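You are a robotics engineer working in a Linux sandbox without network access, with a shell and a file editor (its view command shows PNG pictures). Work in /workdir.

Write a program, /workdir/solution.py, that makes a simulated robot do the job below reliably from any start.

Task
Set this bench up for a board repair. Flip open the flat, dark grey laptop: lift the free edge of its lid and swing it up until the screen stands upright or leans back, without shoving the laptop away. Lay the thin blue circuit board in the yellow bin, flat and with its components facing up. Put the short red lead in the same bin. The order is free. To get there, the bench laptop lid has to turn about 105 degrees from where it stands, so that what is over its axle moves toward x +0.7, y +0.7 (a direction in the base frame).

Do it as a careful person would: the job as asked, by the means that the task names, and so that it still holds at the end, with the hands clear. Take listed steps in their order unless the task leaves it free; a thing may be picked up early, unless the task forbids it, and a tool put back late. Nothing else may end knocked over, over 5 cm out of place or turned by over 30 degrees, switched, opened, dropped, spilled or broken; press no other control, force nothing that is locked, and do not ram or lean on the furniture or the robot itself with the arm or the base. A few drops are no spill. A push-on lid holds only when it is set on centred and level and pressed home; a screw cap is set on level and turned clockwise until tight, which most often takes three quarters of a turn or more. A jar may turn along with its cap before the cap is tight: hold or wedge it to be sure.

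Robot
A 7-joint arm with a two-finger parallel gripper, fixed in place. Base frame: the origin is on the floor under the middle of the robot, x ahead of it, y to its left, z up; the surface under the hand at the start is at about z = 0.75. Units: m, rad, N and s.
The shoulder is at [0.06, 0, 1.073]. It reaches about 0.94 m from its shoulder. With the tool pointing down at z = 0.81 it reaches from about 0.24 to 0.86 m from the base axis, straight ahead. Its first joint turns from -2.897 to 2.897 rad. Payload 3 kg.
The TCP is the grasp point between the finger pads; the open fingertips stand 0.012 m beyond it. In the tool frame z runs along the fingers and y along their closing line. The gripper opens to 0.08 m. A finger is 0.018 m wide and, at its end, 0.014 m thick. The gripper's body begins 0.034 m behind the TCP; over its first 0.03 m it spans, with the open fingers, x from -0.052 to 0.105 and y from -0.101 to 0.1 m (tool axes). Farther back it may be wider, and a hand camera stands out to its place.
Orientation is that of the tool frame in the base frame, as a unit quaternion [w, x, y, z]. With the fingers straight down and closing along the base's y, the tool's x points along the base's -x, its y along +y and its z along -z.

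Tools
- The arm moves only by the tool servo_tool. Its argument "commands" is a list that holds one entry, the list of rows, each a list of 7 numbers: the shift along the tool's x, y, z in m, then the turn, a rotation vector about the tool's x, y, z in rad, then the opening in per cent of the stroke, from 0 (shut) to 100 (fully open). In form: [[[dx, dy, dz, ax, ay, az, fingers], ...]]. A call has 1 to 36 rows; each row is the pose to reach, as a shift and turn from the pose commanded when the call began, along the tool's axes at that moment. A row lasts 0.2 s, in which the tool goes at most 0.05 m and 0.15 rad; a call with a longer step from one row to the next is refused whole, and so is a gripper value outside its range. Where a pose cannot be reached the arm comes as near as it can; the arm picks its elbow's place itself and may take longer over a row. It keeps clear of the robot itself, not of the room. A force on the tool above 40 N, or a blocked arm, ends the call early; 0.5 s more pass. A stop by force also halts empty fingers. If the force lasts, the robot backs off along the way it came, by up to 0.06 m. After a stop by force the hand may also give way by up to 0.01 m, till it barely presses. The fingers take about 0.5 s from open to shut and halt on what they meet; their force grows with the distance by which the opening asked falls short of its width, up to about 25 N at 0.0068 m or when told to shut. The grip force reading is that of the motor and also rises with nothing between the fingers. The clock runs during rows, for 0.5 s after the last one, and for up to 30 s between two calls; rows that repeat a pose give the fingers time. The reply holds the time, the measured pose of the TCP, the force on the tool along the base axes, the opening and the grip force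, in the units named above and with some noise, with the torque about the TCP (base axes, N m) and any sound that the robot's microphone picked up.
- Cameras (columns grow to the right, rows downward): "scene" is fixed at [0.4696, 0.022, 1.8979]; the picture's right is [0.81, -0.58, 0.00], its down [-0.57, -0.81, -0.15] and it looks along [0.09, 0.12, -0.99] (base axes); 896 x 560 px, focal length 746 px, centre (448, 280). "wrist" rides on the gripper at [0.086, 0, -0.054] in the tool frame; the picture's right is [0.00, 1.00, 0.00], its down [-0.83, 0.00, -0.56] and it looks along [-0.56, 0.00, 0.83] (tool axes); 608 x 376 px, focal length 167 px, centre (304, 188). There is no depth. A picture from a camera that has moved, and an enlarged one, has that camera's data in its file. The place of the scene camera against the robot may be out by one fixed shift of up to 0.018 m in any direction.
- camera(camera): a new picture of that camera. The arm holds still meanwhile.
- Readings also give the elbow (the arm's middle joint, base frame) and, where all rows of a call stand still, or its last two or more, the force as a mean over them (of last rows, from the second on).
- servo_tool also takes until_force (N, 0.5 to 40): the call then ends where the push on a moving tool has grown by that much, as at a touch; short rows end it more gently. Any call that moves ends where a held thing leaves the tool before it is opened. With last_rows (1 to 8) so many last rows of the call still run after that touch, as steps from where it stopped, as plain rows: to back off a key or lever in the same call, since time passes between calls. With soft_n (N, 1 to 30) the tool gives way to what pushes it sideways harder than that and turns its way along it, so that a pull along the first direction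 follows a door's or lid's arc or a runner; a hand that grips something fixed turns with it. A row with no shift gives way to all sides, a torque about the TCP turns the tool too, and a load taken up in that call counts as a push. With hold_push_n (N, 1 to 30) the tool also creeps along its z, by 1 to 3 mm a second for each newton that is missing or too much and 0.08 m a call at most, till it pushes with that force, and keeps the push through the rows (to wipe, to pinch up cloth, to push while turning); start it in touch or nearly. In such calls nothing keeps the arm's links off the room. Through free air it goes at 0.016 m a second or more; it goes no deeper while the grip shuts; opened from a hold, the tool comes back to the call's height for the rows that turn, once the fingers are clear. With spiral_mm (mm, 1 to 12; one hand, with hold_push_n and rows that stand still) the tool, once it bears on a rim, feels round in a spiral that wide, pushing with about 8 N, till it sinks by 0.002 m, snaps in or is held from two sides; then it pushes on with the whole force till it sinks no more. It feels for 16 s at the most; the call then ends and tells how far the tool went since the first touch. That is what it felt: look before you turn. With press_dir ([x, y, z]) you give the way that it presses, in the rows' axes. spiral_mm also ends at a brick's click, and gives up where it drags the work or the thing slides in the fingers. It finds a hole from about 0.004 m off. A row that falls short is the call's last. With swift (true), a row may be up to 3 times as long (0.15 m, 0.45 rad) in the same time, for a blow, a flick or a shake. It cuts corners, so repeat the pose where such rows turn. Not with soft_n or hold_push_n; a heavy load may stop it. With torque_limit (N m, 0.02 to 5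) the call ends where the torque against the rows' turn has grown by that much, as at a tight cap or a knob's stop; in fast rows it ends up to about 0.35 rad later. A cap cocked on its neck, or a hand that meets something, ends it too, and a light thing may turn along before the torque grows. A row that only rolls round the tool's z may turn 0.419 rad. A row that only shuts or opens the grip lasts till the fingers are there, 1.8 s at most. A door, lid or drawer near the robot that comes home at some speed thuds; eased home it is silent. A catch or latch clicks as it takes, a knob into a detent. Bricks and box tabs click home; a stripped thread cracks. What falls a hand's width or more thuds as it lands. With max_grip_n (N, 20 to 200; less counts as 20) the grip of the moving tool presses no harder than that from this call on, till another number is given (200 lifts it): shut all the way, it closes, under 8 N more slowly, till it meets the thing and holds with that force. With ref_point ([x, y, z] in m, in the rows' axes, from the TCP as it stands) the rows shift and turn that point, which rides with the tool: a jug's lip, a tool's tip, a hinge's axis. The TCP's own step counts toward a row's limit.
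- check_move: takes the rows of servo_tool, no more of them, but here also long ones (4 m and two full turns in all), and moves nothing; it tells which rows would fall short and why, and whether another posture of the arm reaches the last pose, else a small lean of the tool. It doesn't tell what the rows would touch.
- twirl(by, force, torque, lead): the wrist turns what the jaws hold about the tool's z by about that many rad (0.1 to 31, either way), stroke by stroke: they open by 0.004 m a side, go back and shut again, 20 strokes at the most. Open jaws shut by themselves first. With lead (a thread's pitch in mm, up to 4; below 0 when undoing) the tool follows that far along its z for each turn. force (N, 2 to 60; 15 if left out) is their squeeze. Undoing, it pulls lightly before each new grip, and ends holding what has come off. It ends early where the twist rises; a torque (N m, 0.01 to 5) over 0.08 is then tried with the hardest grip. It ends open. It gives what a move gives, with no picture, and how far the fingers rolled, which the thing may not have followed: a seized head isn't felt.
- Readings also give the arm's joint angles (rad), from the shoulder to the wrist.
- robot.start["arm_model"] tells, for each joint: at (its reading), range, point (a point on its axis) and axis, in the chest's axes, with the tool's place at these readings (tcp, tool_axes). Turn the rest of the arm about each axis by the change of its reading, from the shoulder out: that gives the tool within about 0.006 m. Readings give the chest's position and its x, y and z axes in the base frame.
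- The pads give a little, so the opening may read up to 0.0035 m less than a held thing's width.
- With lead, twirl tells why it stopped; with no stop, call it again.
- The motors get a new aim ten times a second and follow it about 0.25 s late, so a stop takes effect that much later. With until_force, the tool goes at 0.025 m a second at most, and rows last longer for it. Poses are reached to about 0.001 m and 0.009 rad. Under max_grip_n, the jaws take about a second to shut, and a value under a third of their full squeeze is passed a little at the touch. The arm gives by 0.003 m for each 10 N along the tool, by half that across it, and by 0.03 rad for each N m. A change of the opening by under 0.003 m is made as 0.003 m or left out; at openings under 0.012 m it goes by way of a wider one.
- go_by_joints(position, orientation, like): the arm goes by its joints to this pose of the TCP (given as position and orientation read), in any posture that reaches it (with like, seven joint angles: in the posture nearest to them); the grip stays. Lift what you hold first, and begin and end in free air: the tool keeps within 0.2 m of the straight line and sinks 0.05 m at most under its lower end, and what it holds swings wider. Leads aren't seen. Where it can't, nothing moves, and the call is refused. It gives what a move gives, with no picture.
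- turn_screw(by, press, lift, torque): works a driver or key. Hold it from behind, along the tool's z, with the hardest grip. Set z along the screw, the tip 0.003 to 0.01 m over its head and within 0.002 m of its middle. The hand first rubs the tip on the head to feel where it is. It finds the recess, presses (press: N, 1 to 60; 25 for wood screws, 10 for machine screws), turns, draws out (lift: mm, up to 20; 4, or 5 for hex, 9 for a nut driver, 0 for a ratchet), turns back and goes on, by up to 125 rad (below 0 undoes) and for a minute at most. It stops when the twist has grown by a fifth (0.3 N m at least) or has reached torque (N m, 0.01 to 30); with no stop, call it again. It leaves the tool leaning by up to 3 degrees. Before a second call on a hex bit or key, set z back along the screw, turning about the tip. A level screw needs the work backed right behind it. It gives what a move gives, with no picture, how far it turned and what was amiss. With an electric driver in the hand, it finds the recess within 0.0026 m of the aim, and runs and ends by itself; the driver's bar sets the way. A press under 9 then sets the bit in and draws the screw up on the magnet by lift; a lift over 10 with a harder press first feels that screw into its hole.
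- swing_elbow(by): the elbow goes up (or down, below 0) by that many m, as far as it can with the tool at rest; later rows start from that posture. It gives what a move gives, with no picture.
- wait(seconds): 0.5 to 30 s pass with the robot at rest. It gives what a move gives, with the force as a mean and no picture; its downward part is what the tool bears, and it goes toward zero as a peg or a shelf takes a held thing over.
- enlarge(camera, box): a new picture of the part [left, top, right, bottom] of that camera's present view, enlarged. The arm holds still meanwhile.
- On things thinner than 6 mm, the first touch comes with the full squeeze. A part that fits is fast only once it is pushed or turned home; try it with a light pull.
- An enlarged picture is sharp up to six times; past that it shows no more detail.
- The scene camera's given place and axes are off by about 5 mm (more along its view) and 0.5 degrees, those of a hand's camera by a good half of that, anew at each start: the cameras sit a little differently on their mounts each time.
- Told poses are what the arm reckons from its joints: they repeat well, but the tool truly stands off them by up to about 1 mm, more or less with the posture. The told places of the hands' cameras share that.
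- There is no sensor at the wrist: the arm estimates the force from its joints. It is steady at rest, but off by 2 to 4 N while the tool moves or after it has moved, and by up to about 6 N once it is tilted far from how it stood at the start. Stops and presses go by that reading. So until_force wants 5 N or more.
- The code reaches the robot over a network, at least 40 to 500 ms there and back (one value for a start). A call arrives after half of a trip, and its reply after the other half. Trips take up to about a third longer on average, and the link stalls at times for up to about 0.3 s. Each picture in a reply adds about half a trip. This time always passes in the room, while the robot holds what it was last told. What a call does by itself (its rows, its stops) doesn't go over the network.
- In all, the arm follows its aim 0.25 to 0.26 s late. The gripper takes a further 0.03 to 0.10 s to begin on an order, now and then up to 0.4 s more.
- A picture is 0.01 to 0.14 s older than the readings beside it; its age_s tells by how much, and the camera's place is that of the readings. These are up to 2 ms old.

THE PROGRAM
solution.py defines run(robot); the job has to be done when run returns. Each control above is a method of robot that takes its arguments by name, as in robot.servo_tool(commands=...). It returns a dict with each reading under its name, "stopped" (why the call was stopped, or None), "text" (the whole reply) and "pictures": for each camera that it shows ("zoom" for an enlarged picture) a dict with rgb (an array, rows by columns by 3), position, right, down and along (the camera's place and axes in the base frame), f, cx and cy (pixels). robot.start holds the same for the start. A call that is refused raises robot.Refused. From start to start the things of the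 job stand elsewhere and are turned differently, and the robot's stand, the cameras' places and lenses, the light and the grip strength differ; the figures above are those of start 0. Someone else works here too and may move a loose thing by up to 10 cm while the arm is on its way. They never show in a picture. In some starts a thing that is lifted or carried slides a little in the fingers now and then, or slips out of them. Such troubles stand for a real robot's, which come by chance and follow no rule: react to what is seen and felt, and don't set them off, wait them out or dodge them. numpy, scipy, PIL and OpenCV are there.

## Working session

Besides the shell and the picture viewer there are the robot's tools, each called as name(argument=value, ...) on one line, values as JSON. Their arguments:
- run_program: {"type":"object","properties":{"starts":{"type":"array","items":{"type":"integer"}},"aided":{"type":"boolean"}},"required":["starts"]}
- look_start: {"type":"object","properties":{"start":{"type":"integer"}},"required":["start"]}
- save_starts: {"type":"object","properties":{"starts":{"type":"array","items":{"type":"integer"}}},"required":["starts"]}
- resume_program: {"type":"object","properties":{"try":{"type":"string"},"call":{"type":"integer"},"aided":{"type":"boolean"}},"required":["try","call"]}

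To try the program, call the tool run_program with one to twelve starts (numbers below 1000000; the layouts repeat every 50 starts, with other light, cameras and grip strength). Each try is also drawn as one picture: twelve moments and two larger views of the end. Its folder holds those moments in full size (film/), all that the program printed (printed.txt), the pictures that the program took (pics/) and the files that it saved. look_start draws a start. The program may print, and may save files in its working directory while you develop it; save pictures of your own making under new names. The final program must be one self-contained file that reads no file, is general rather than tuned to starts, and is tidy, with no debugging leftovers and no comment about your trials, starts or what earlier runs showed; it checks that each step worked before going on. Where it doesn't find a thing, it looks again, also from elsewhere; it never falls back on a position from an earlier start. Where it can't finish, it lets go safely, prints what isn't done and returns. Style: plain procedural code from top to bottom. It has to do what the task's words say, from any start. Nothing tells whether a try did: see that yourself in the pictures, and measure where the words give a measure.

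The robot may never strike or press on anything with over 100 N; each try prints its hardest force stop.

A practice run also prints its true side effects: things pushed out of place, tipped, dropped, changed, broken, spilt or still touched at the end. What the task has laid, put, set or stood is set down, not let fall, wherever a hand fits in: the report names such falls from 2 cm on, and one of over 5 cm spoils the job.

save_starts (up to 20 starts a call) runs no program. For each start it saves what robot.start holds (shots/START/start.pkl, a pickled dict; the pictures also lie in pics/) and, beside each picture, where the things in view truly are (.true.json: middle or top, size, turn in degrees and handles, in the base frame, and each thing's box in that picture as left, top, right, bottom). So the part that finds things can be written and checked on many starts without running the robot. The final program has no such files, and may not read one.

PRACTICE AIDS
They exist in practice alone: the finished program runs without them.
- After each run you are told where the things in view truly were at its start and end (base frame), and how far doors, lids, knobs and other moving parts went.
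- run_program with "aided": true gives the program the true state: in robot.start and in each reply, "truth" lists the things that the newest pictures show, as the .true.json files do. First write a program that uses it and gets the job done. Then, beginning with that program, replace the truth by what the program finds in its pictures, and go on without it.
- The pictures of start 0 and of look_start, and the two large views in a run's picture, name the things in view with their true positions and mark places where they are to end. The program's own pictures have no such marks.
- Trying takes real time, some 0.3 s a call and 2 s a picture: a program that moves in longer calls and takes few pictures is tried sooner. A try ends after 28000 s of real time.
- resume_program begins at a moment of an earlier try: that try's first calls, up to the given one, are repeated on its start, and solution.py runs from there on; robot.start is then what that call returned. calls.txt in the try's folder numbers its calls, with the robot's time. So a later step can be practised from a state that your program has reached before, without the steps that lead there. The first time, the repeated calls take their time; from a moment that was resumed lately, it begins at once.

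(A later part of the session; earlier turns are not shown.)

View /workdir/pics/a.png

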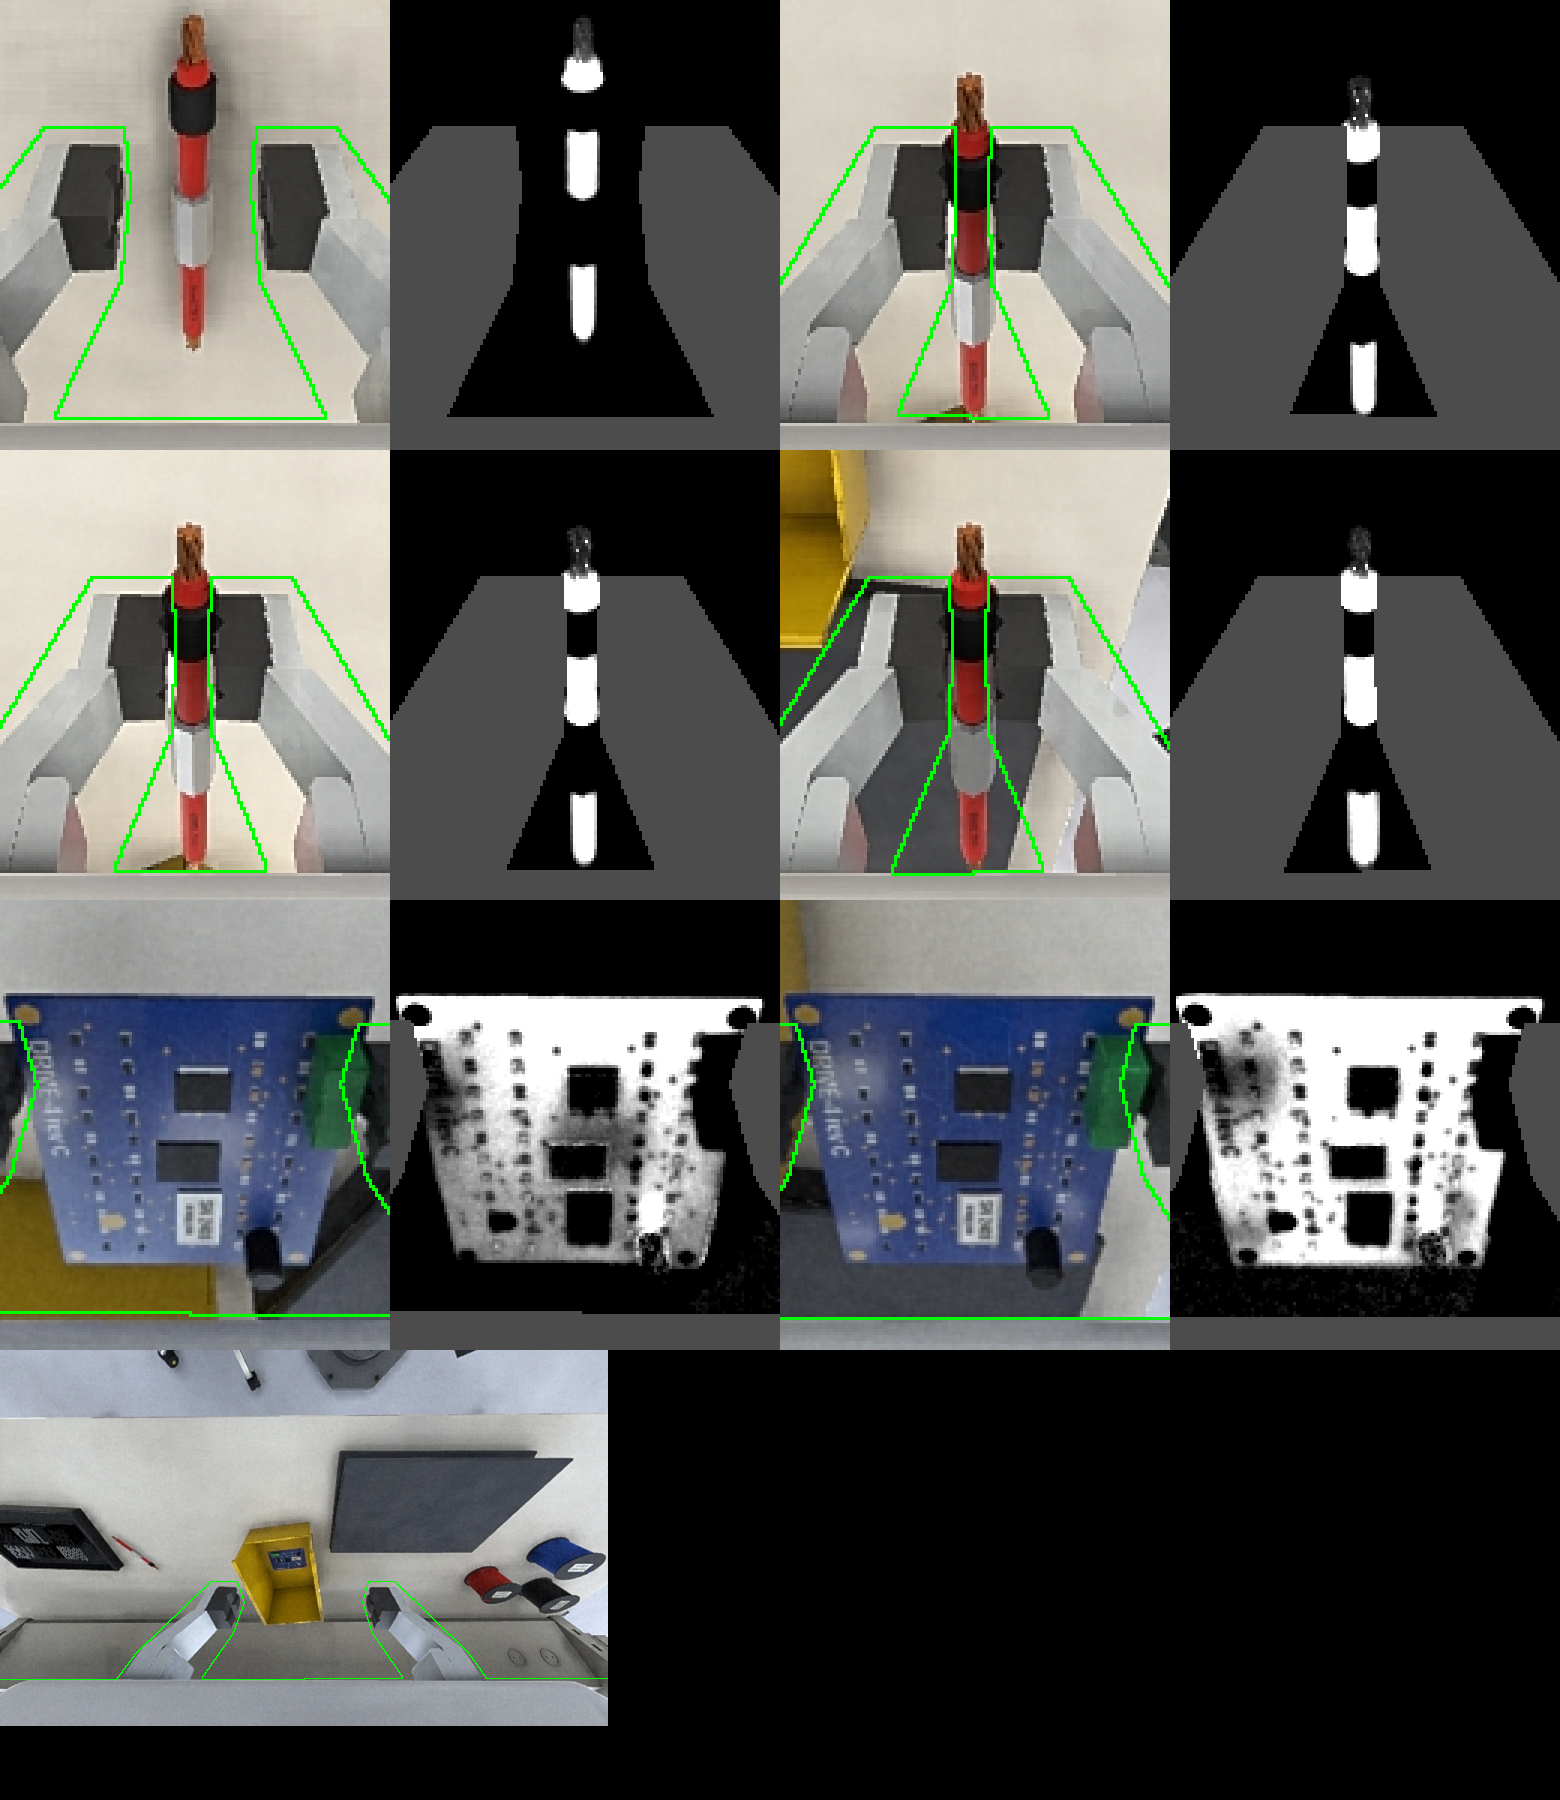

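```bash
cd /workdir && cat mk.sh && cat src/1_head.py && cat src/2_arm.py
```

```text
#!/bin/bash
cd /workdir; cat src/1_head.py src/2_arm.py src/3_see.py src/4_plan.py src/5_job.py > solution.py
if [ "$1" = dev ]; then cat src/9_dev.py >> solution.py; fi
python3 -m py_compile solution.py
"""Set the bench up: board and lead into the yellow bin, then the laptop open."""
from itertools import product

import cv2
import numpy as np
from scipy.ndimage import map_coordinates
from scipy.optimize import minimize
from scipy.spatial.transform import Rotation

UP = np.array([0.0, 0.0, 1.0])
BENCH = 0.75
SHELF_SETBACK = 0.415          # from the bench's front edge to the shelf's
SHELF_UNDERSIDE = BENCH + 0.272

# Length, width and height of the things. A pose is (x, y, z of the foot, heading of the length).
# The headings of the bin and the laptop point from their fronts to their backs.
SIZE = {
    "board": np.array([0.100, 0.070, 0.0016]),
    "lead": np.array([0.130, 0.010, 0.010]),
    "bin": np.array([0.230, 0.158, 0.120]),
    "laptop": np.array([0.230, 0.360, 0.027]),
}
COLOUR = {"board": "blue", "lead": "red", "bin": "yellow", "laptop": "dark"}
LEAST_MATCH = {"board": 0.45, "lead": 0.72, "bin": 0.8, "laptop": 0.75}      # share of the outline
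SMALL_THINGS = ("board", "lead")
BIN_FLOOR = 0.004
BIN_FRONT_WALL = 0.061
BIN_INSIDE = np.array([0.111, 0.071])          # half length, half width
TERMINAL = np.array([0.022, 0.008, 0.010])     # the green block on the board
TERMINAL_AT = np.array([-0.031, 0.028, 0.0])
CLUTTER_HEIGHT = 0.045
HINGE_HEIGHT = 0.022
LID_GAP_HEIGHT = 0.0193
LID_GOAL = np.radians(105)
HOOK_RADIUS = 0.214            # from the hinge to where the finger lifts the lid

TIP = 0.012                    # fingertips beyond the TCP
STROKE = 0.08

ARM = {}                       # the arm's model, its readings and its commanded pose
WORLD = {}                     # what has been seen on the bench


class Setback(Exception):
    """A step did not work; the caller looks again and tries anew."""


# ---------------------------------------------------------------- geometry

def heading(angle):
    return np.array([np.cos(angle), np.sin(angle), 0.0])


def bearing(vector):
    return np.arctan2(vector[1], vector[0])


def turn(rotvec):
    return cv2.Rodrigues(np.array(rotvec, float))[0]


def rotvec_of(matrix):
    return Rotation.from_matrix(matrix).as_rotvec()


def tool_frame(yaw, tilt=0.0, roll=0.0):
    """Fingers down, camera toward yaw; tilt raises the camera, roll raises the tool's +y end."""
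    x = heading(yaw)
    down = np.column_stack([x, np.cross(-UP, x), -UP])
    return down @ turn([-roll, 0, 0]) @ turn([0, tilt, 0])


def to_world(pose, points):
    return pose[:3] + np.asarray(points, float) @ turn(UP * pose[3]).T


def to_local(pose, points):
    return (np.asarray(points, float) - pose[:3]) @ turn(UP * pose[3])


def bounds(name):
    return SIZE[name] * [-0.5, -0.5, 0], SIZE[name] * [0.5, 0.5, 1]


def corners(low, high):
    return np.array(list(product(*zip(low, high))))


def skin(low, high, step=0.006):
    """Points on the faces of a box."""
    axes = [np.linspace(a, b, int(np.ceil((b - a) / step)) + 1) for a, b in zip(low, high)]
    grid = np.stack(np.meshgrid(*axes), -1).reshape(-1, 3)
    return grid[(np.isclose(grid, low) | np.isclose(grid, high)).any(1)]


def clearance(points, boxes, radii=0.0):
    """Least distance from points (or balls) to boxes given as (pose, low, high)."""
    least = np.inf
    for pose, low, high in boxes:
        local = to_local(pose, points)
        outside = np.maximum(np.maximum(low - local, local - high), 0)
        least = min(least, (np.sqrt((outside ** 2).sum(-1)) - radii).min())
    return least


# ---------------------------------------------------------------- the arm's shape and kinematics

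def load_arm(start):
    model, chest = start["arm_model"], np.array(start["chest position"])
    axes = np.array(model["axis"])
    ARM.update(
        at=np.array(model["at"]), range=np.array(model["range"]),
        point=np.array(model["point"]) + chest,
        axis=axes / np.linalg.norm(axes, axis=1, keepdims=True),
        tcp=np.array(model["tcp"]) + chest,
        tool=Rotation.from_matrix(np.array(model["tool_axes"]).T).as_matrix(),
        hand=hand_shape(), grip=STROKE, held=None, load=np.zeros((0, 3)), lens_shift=np.zeros(3))
    note(start)


def hand_shape():
    """Points on the gripper's body, its fittings and its camera, in the tool frame."""
    body = skin([-0.018, -0.103, -0.098], [0.018, 0.102, -0.034])
    body[:, 0] *= np.interp(body[:, 2], [-0.098, -0.034], [1.75, 1.0])
    fittings = skin([-0.032, -0.09, -0.15], [0.032, 0.085, -0.1], 0.012)
    block = skin([-0.052, -0.016, -0.083], [-0.03, 0.016, -0.045])
    stalk = skin([-0.03, -0.005, -0.0045], [0.03, 0.005, 0.0045]) @ turn([0, 0.39, 0])
    camera = skin([-0.012] * 3, [0.012] * 3) @ turn([0, 0.6, 0])
    return np.vstack([body, fittings, block, stalk + [0.056, 0, -0.085], camera + [0.093, 0, -0.066]])


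def hand_points(opening):
    pad = skin([-0.009, 0, -0.006], [0.009, 0.014, TIP])
    shank = skin([-0.011, 0.012, -0.034], [0.011, 0.025, -0.02])
    finger = np.vstack([pad, shank]) + [0, opening / 2, 0]
    return np.vstack([ARM["hand"], finger, finger * [1, -1, 1]])


def forward(joints):
    """The TCP's place and frame, and a point and the axis of every joint."""
    frame, shift, points, axes = np.eye(3), np.zeros(3), [], []
    for point, axis, angle in zip(ARM["point"], ARM["axis"], joints - ARM["at"]):
        points.append(frame @ point + shift)
        axes.append(frame @ axis)
        frame = frame @ turn(axis * angle)
        shift = points[-1] - frame @ point
    return frame @ ARM["tcp"] + shift, frame @ ARM["tool"], np.array(points), np.array(axes)


def posture(place, frame, seed=None):
    """Elbow-up joint angles for a pose, well inside the joints' ranges, or None."""
    low, high = ARM["range"][:, 0] + 0.15, ARM["range"][:, 1] - 0.15
    low[3] = 0.7               # keeps the elbow bent
    if seed is None:
        swing = bearing(place - 0.2 * frame[:, 2] - ARM["point"][0])
        middle = (low[6] + high[6]) / 2
        roll = (swing - bearing(-frame[:, 0]) - middle + np.pi) % (2 * np.pi) - np.pi + middle
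        seed = [swing, 0.4, 0, 1.8, 0, 0.95, roll]
    joints = np.array(seed, float)
    for _ in range(30):
        at, has, points, axes = forward(joints)
        error = np.r_[place - at, 0.3 * rotvec_of(frame @ has.T)]
        if np.linalg.norm(error) < 3e-4:
            return joints
        jacobian = np.vstack([np.cross(axes, at - points).T, 0.3 * axes.T])
        jacobian[:, 2] = 0
        step = jacobian.T @ np.linalg.solve(jacobian @ jacobian.T + 1e-4 * np.eye(6), error)
        joints = np.clip(joints + step * min(1, 0.4 / np.abs(step).max()), low, high)
    return None


def arm_is_clear(joints, boxes):
    """Whether the wrist and the forearm, taken as balls, keep off the boxes."""
    place, frame, points, axes = forward(joints)
    balls = [place - back * frame[:, 2] for back in (0.14, 0.175, 0.21, 0.26)]
    balls += [points[5], points[5] + 0.08 * axes[5], points[5] - 0.08 * axes[5]]
    radii = np.array([0.046, 0.047, 0.052, 0.06, 0.06, 0.05, 0.05])
    return clearance(np.array(balls), boxes, radii) > 0.004


def reachable(poses, points, boxes, margin):
    """Whether the arm can run through these poses with the tool's points clear of the boxes."""
    if any(clearance(place + points @ frame.T, boxes) < margin for place, frame in poses):
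        return False
    joints = None
    for place, frame in poses:
        joints = posture(place, frame, joints)
        if joints is None or not arm_is_clear(joints, boxes):
            return False
    return True


def obstacles(but=()):
    """Boxes round the shelf and everything known on the bench."""
    boxes = list(WORLD.get("clutter", []))
    for name in SIZE:
        if name in WORLD and name not in but and not (ARM["held"] and ARM["held"]["name"] == name):
            low, high = bounds(name)
            boxes.append((WORLD[name], low, np.maximum(high, [0, 0, 0.013])))
    if "edge" in WORLD:
        boxes.append((WORLD["edge"], [SHELF_SETBACK - 0.008, -2, SHELF_UNDERSIDE - BENCH - 0.008], [2, 2, 1]))
    if WORLD.get("lid", 0) > 0.03 and "lid" not in but:
        half = [0.02, SIZE["laptop"][1] / 2, 0.02]
        for radius in np.linspace(0.02, 0.22, 6):
            middle = lid_point(WORLD["lid"], radius)
            boxes.append((WORLD["laptop"], middle - half, middle + half))
    return boxes


def lid_point(angle, radius, side=0.0, above=0.0):
    """A point that turns with the lid, in the laptop's frame."""
    hinge = np.array([SIZE["laptop"][0] / 2, side, HINGE_HEIGHT])
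    return hinge + turn([0, angle, 0]) @ [-radius, 0, above]


# ---------------------------------------------------------------- moving

def note(reply, aim=None):
    """Keep a reply's readings and tell whether the tool got to its aim."""
    w, x, y, z = reply["orientation"]
    place, frame = np.array(reply["position"]), Rotation.from_quat([x, y, z, w]).as_matrix()
    arrived = (aim is not None and not reply["stopped"] and np.linalg.norm(aim[0] - place) < 0.006
               and np.linalg.norm(rotvec_of(frame.T @ aim[1])) < 0.04)
    ARM.update(place=place, frame=frame, joints=np.array(reply["joint angles"]),
               opening=reply["opening"], force=np.array(reply["contact_force"]),
               stopped=reply["stopped"], aim=aim if arrived else (place, frame))
    return arrived


def servo(robot, poses, step=0.03, **options):
    """Go through the poses in straight lines; False if the tool was stopped or fell short."""
    path, (place, frame) = [], ARM["aim"]
    for goal, goal_frame in poses:
        twist = rotvec_of(frame.T @ goal_frame)
        count = int(max(np.linalg.norm(goal - place) / step, np.linalg.norm(twist) / 0.1)) + 1
        for share in np.arange(1, count + 1) / count:
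            path.append((place + share * (goal - place), frame @ turn(share * twist)))
        place, frame = goal, goal_frame
    for first in range(0, len(path), 36):
        part, (place, frame) = path[first:first + 36], ARM["aim"]
        rows = [np.r_[frame.T @ (p - place), rotvec_of(frame.T @ f), ARM["grip"] / STROKE * 100].tolist()
                for p, f in part]
        if not note(robot.servo_tool(commands=[rows], **options), part[-1]):
            return False
    return True


def move(robot, poses, step=0.03, **options):
    if not servo(robot, poses, step, **options):
        raise Setback(ARM["stopped"] or "the arm fell short")


def feel(robot, way, step=0.001):
    """Creep along a way until the tool touches something; True if it did."""
    place, frame = ARM["aim"]
    servo(robot, [(place + way, frame)], step, until_force=5)
    return bool(ARM["stopped"])


def set_grip(robot, opening):
    if opening != ARM["grip"]:
        ARM["grip"] = opening
        servo(robot, [ARM["aim"]] * 3)


def leg_is_clear(start, end, points, boxes, margin):
    count = int(np.abs(end - start).max() / 0.04) + 2
    lowest = min(BENCH + 0.02, (ARM["place"] + points @ ARM["frame"].T)[:, 2].min() - 0.002)
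    for share in sorted(np.arange(1, count) / count, key=lambda s: abs(s - 0.5)):
        joints = start + share * (end - start)
        place, frame = forward(joints)[:2]
        cloud = place + points @ frame.T
        wanted = min(margin, 0.002 * count * min(share, 1 - share))
        if cloud[:, 2].min() < lowest or clearance(cloud, boxes) < wanted or not arm_is_clear(joints, boxes):
            return False
    return True


def detours(joints):
    """Postures higher up or nearer the bench's front than this one."""
    place, frame = forward(joints)[:2]
    inward = heading(WORLD["edge"][3] if "edge" in WORLD else bearing(place))
    shifts = ((0, 0.06), (0, 0.13), (0.1, 0), (0.08, 0.1), (0.2, 0.02), (0.18, 0.14), (0.05, 0.25))
    found = [posture(place - back * inward + rise * UP, frame, joints) for back, rise in shifts]
    return [[]] + [[q] for q in found if q is not None]


def travel(robot, place, frame):
    """Go by the joints to a pose in free air, on the shortest route that is clear."""
    if np.linalg.norm(place - ARM["place"]) < 0.015 and np.linalg.norm(rotvec_of(frame.T @ ARM["frame"])) < 0.1:
        return move(robot, [(place, frame)])
    goal = posture(place, frame)
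    if goal is None:
        raise Setback("a pose is out of reach")
    points, boxes = np.vstack([hand_points(ARM["opening"]), ARM["load"]]), obstacles()
    routes = [[ARM["joints"], *out, *back, goal] for out, back in product(detours(ARM["joints"]), detours(goal))]
    routes.sort(key=lambda route: np.linalg.norm(np.diff(route, axis=0), axis=1).sum() + 0.3 * len(route))
    for margin, route in product((0.02, 0.004), routes):
        if all(leg_is_clear(a, b, points, boxes, margin) for a, b in zip(route, route[1:])):
            break
    else:
        raise Setback("there is no clear route")
    for joints in route[1:]:
        aim = (place, frame) if joints is goal else forward(joints)[:2]
        x, y, z, w = Rotation.from_matrix(aim[1]).as_quat().tolist()
        reply = robot.go_by_joints(position=aim[0].tolist(), orientation=[w, x, y, z], like=joints.tolist())
        if not note(reply, aim):
            raise Setback(ARM["stopped"] or "the arm fell short")
```

```bash
cd /workdir && cat src/3_see.py
```

```text
# ---------------------------------------------------------------- pictures

def project(picture, points):
    offsets = points - picture["position"]
    depth = np.maximum(offsets @ picture["along"], 0.005)[..., None]
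    slopes = offsets @ np.column_stack([picture["right"], picture["down"]]) / depth
    return picture["f"] * slopes + [picture["cx"], picture["cy"]]


def sample(image, pixels):
    """An image's values at some pixels; NaN beyond its border."""
    return map_coordinates(image, [pixels[..., 1] - 0.5, pixels[..., 0] - 0.5], order=1, cval=np.nan)


def silhouette(picture, solids):
    mask = np.zeros(picture["rgb"].shape[:2], np.uint8)
    for solid in solids:
        cv2.fillConvexPoly(mask, cv2.convexHull(project(picture, solid).astype(np.int32)), 1)
    return mask > 0


def develop(picture):
    """Add colour images to a wrist picture, blank where the hand is in the way."""
    place, frame = ARM["place"], ARM["frame"]
    picture = dict(picture, position=picture["position"] + frame @ ARM["lens_shift"])
    finger = np.vstack([corners([-0.01, -0.001, -0.007], [0.01, 0.015, TIP + 0.001]),
                        corners([-0.012, 0.011, -0.036], [0.012, 0.026, -0.025])]) + [0, ARM["opening"] / 2, 0]
    hand = [finger, finger * [1, -1, 1], corners([-0.018, -0.2, -0.07], [0.018, 0.2, -0.035])]
    rgb = picture["rgb"].astype(np.float32) / WORLD.get("tint", 1)
    rgb[silhouette(picture, [place + part @ frame.T for part in hand])] = np.nan
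    red, green, blue = np.moveaxis(rgb / (rgb.max(-1, keepdims=True) + 25), -1, 0)
    picture.update(
        dark=-np.log(rgb.mean(-1) + 10), warm=red - blue,
        yellow=np.clip((np.minimum(red, green) - blue - 0.1) / 0.25, 0, 1),
        blue=np.clip((blue - np.maximum(red, green) - 0.08) / 0.25, 0, 1),
        green=np.clip((green - np.maximum(red, blue) - 0.05) / 0.15, 0, 1),
        red=np.clip((red - green - np.maximum(green - blue, 0) - 0.08) / 0.3, 0, 1))
    return picture


def look(robot):
    return develop(robot.camera(camera="wrist")["pictures"]["wrist"])


def outline_steps(picture, colour, solids, reach):
    """By how much a colour is stronger just inside than just outside, all round some convex solids."""
    pixels, normals, borders = [], [], []
    for solid in solids:
        hull = project(picture, solid)
        hull = hull[cv2.convexHull(hull.astype(np.float32), returnPoints=False)[:, 0]]
        sides = np.roll(hull, -1, 0) - hull
        lengths = np.linalg.norm(sides, axis=1) + 1e-9
        outward, ends = sides[:, ::-1] * [1, -1] / lengths[:, None], np.cumsum(lengths)
        marks = (np.arange(120) + 0.5) / 120 * ends[-1]
        side = np.searchsorted(ends, marks)
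        pixels.append(hull[side] + sides[side] * (1 - (ends[side] - marks) / lengths[side])[:, None])
        normals.append(outward[side])
        borders.append((outward, (hull * outward).sum(1)))
    pixels, offsets = np.vstack(pixels), reach * np.array([0.25, 0.55, 1.0])[:, None, None] * np.vstack(normals)
    steps = (sample(picture[colour], pixels - offsets) - sample(picture[colour], pixels + offsets)).mean(0)
    steps = steps[~np.any([((pixels + offsets[-1]) @ outward.T < levels).all(1) for outward, levels in borders], 0)]
    seen = steps[np.isfinite(steps)]
    return np.pad(seen, (0, max(1, int(0.75 * len(steps)) - len(seen))))       # a quarter may be hidden


def fit_outline(picture, colour, solids_of, guess, doubt):
    """The numbers near a guess that put solids on their outline, and the share of it that matches."""
    def mismatch(numbers, reach):
        return -np.tanh(outline_steps(picture, colour, solids_of(numbers), reach)).mean()

    pixels = [project(picture, np.vstack(solids_of(guess + change))) for change in (0, *np.diag(doubt))]
    widest = max(np.median(np.linalg.norm(moved - pixels[0], axis=1)) for moved in pixels[1:]) + 2
    for reach in np.geomspace(widest, 2, 4):
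        simplex = np.vstack([guess, guess + np.diag(doubt) * 0.5 * reach / widest])
        guess = minimize(mismatch, guess, (reach,), "Nelder-Mead",
                         options=dict(initial_simplex=simplex, maxfev=25 * len(guess))).x
    return guess, np.mean(outline_steps(picture, colour, solids_of(guess), 3) > 0.12)


def calibrate(picture):
    """Find how the hand camera sits on its mount, from where it shows the finger pads."""
    pad = corners([-0.0095, 0.0002, -0.0042], [0.008, 0.0102, 0.0102]) + [0, ARM["opening"] / 2, 0]

    def pads(shift):
        return [ARM["place"] + (pad * [1, side, 1] - shift) @ ARM["frame"].T for side in (1, -1)]

    picture = dict(picture, dark=-np.log(picture["rgb"].mean(-1) + 10))
    fits = [fit_outline(picture, "dark", pads, guess, [0.004] * 3) for guess in corners([-0.003] * 3, [0.003] * 3)]
    ARM["lens_shift"] = max(fits, key=lambda fit: fit[1])[0]


# ---------------------------------------------------------------- finding things

def shape(name):
    """The convex parts of a thing that show its colour."""
    if name == "lead":
        ring = np.array([[0, 0.0034 * np.cos(a), 0.005 + 0.0034 * np.sin(a)] for a in np.arange(8) * np.pi / 4])
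        return [np.vstack([ring + [end * 0.0135, 0, 0], ring + [end * 0.0545, 0, 0]]) for end in (-1, 1)]
    low, high = bounds(name)
    if name == "bin":
        lip = np.array([0, 0.004, 0])
        return [np.vstack([corners(low + lip, high - lip), corners(low + 0.113 * UP, high - 0.002 * UP)])]
    return [corners(low, high)]


def solids_at(name, pose):
    return [to_world(pose, part) for part in shape(name)]


def grid(xs, ys):
    return np.stack(np.meshgrid(xs, ys, [0.0], indexing="ij"), -1)[:, :, 0]


def square(reach, cell):
    steps = np.arange(-int(reach / cell), int(reach / cell) + 1) * cell
    return grid(steps, steps)


def search(picture, name, near, reach):
    """Rough poses near a place at which a thing's colour fills its footprint and little else."""
    cell, border = {"board": (0.004, 0.012), "lead": (0.0025, 0.012)}.get(name, (0.008, 0.025))
    half = np.array([0.055, 0.0055]) if name == "lead" else SIZE[name][:2] / 2
    places, window = np.r_[near[:2], BENCH] + square(reach + 0.1, cell), square(np.linalg.norm(half + border), cell)
    view = sample(picture[COLOUR[name]], project(picture, places + (0.005 if name == "lead" else SIZE[name][2]) * UP))
    if "edge" in WORLD:
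        view[np.abs(to_local(WORLD["edge"], places)[..., 0] - 0.27) > 0.3] = np.nan
    if name == "laptop":
        view = np.clip(view - np.nanmedian(picture["dark"]), -0.2, 0.6)
    view, best, angles = np.nan_to_num(view), np.zeros(view.shape), np.zeros(view.shape)
    for angle in np.arange(30) * np.pi / 30:
        local = np.abs(window @ turn(UP * angle))[..., :2]
        inside = (local < half).all(-1) & (local[..., 0] > (0.013 if name == "lead" else -1))
        around = (local < half + border).all(-1) & ~inside
        score = cv2.filter2D(view, -1, inside / inside.sum() - around / around.sum(), borderType=cv2.BORDER_CONSTANT)
        angles[score > best] = angle
        best = np.maximum(best, score)
    poses, least = [], max(0.1, 0.5 * best.max())
    swings = np.arange(6) * np.pi / 6 if name == "bin" else [0]
    while len(poses) < 3 * len(swings) and best.max() > least:
        peak = np.unravel_index(best.argmax(), best.shape)
        poses += [np.r_[places[peak], angles[peak] + swing] for swing in swings]
        best[np.linalg.norm(places - places[peak], axis=-1) < 0.5 * half.max()] = 0
    return poses


def settle(picture, name, pose, doubt):
    """A rough pose moved onto the thing's outline, and the share of the outline that is seen."""
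    def solids_of(change):
        return solids_at(name, pose + np.insert(change, 2, 0))

    doubts = [doubt, doubt, 2 * doubt / SIZE[name].max()]
    change, share = fit_outline(picture, COLOUR[name], solids_of, np.zeros(3), doubts)
    return pose + np.insert(change, 2, 0), share


def facing(picture, name, pose):
    """Of the two headings that an outline allows, the right one; None for a board that lies face down."""
    both = [pose, pose + [0, 0, 0, np.pi]]
    if name != "board":
        inward = WORLD["edge"][3] if "edge" in WORLD else bearing(pose)
        return max(both, key=lambda way: np.cos(way[3] - inward))
    block = TERMINAL_AT + skin(TERMINAL * [-0.5, -0.5, 0], TERMINAL * [0.5, 0.5, 1], 0.003)
    green = [np.nan_to_num(sample(picture["green"], project(picture, to_world(way, block))), nan=0.2).mean() for way in both]
    return both[np.argmax(green)] if max(green) > 0.1 else None


def in_bin(pose):
    return "bin" in WORLD and (np.abs(to_local(WORLD["bin"], pose[:3])[:2]) < BIN_INSIDE).all()


def locate(picture, name, near, reach):
    """Note a thing's pose if the picture shows it near a place; True if it does."""
    fits = []
    for pose in search(picture, name, near, reach) + ([WORLD[name]] if name in WORLD else []):
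        level = BENCH + BIN_FLOOR * (name in SMALL_THINGS and in_bin(pose))
        fits.append(settle(picture, name, np.r_[pose[:2], level, pose[3]], 0.07 * SIZE[name][0]))
    pose, share = max(fits, key=lambda fit: fit[1], default=(None, 0))
    if share > LEAST_MATCH[name]:
        pose = facing(picture, name, pose)
        if pose is not None:
            WORLD[name] = pose
            return True
    return False


def find_edge(picture, inside):
    """Note the bench's front edge, where the warm top ends between a place on it and the robot, and the top's tint."""
    depths, best = np.arange(-0.6, -0.08, 0.004), (0.015, None)
    ground = grid(depths, np.linspace(-0.6, 0.6, 60))
    for angle in bearing(inside) + np.radians(np.arange(-75, 75, 0.5)):
        pose = np.r_[inside[:3], angle]
        warm = sample(picture["warm"], project(picture, to_world(pose, ground)))
        steps = np.nan_to_num(np.clip(warm[2:] - warm[:-2], -0.08, 0.08)).mean(1)
        if steps.max() > best[0]:
            best = steps.max(), np.r_[to_world(pose, [depths[steps.argmax() + 1], 0, 0]), angle]
    if best[1] is not None:
        WORLD["edge"] = best[1]
        pixels = project(picture, to_world(best[1], grid([0.02, 0.04], np.linspace(-0.5, 0.5, 60))))
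        tint = np.array([np.nanmedian(sample(plane.astype(float), pixels)) for plane in cv2.split(picture["rgb"])])
        WORLD["tint"] = (tint / tint.max()).astype(np.float32)


def find_clutter(picture):
    """Note boxes round the dark things on the bench that are no part of the job."""
    known = [to_world(WORLD[name], corners(bounds(name)[0] - 0.01, bounds(name)[1] + 0.01)) for name in SIZE if name in WORLD]
    ground = grid(np.arange(0.012, 0.5, 0.004), np.arange(-0.9, 0.9, 0.004))
    dark = np.where(silhouette(picture, known), np.nan, picture["dark"]) - np.nanmedian(picture["dark"])
    mask = (sample(dark, project(picture, to_world(WORLD["edge"], ground))) > 0.9).astype(np.uint8)
    mask = cv2.morphologyEx(mask, cv2.MORPH_OPEN, np.ones((5, 5)))
    WORLD["clutter"] = []
    for column, row, columns, rows, area in cv2.connectedComponentsWithStats(mask)[2][1:]:
        if area > 250:
            low, high = ground[row, column], ground[row + rows - 1, column + columns - 1]
            WORLD["clutter"].append((WORLD["edge"], low, high + CLUTTER_HEIGHT * UP))


def lid_solid(pose, angle):
    plate = corners([0, -SIZE["laptop"][1] / 2, -0.001], [SIZE["laptop"][0], SIZE["laptop"][1] / 2, 0.005])
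    return to_world(pose, [lid_point(angle, *corner) for corner in plate])


def fit_laptop(picture, pose):
    """The laptop's pose and its lid's angle near a known pose, and the share of outline that is seen."""
    base = corners(bounds("laptop")[0], bounds("laptop")[1] - 0.009 * UP)

    def solids_of(numbers):
        moved = pose + np.insert(numbers[:3], 2, 0)
        return [to_world(moved, base), lid_solid(moved, numbers[3])]

    angles = np.radians(np.arange(0, 126, 1.5))
    scores = [(np.clip(outline_steps(picture, "dark", solids_of(np.r_[0.0, 0, 0, angle]), 5), 0, 0.3) - 0.17).sum()
              for angle in angles]
    guess = np.r_[0, 0, 0, angles[np.argmax(scores)]]
    numbers, share = fit_outline(picture, "dark", solids_of, guess, [0.008, 0.008, 0.04, 0.04])
    return pose + np.insert(numbers[:3], 2, 0), numbers[3], share
```

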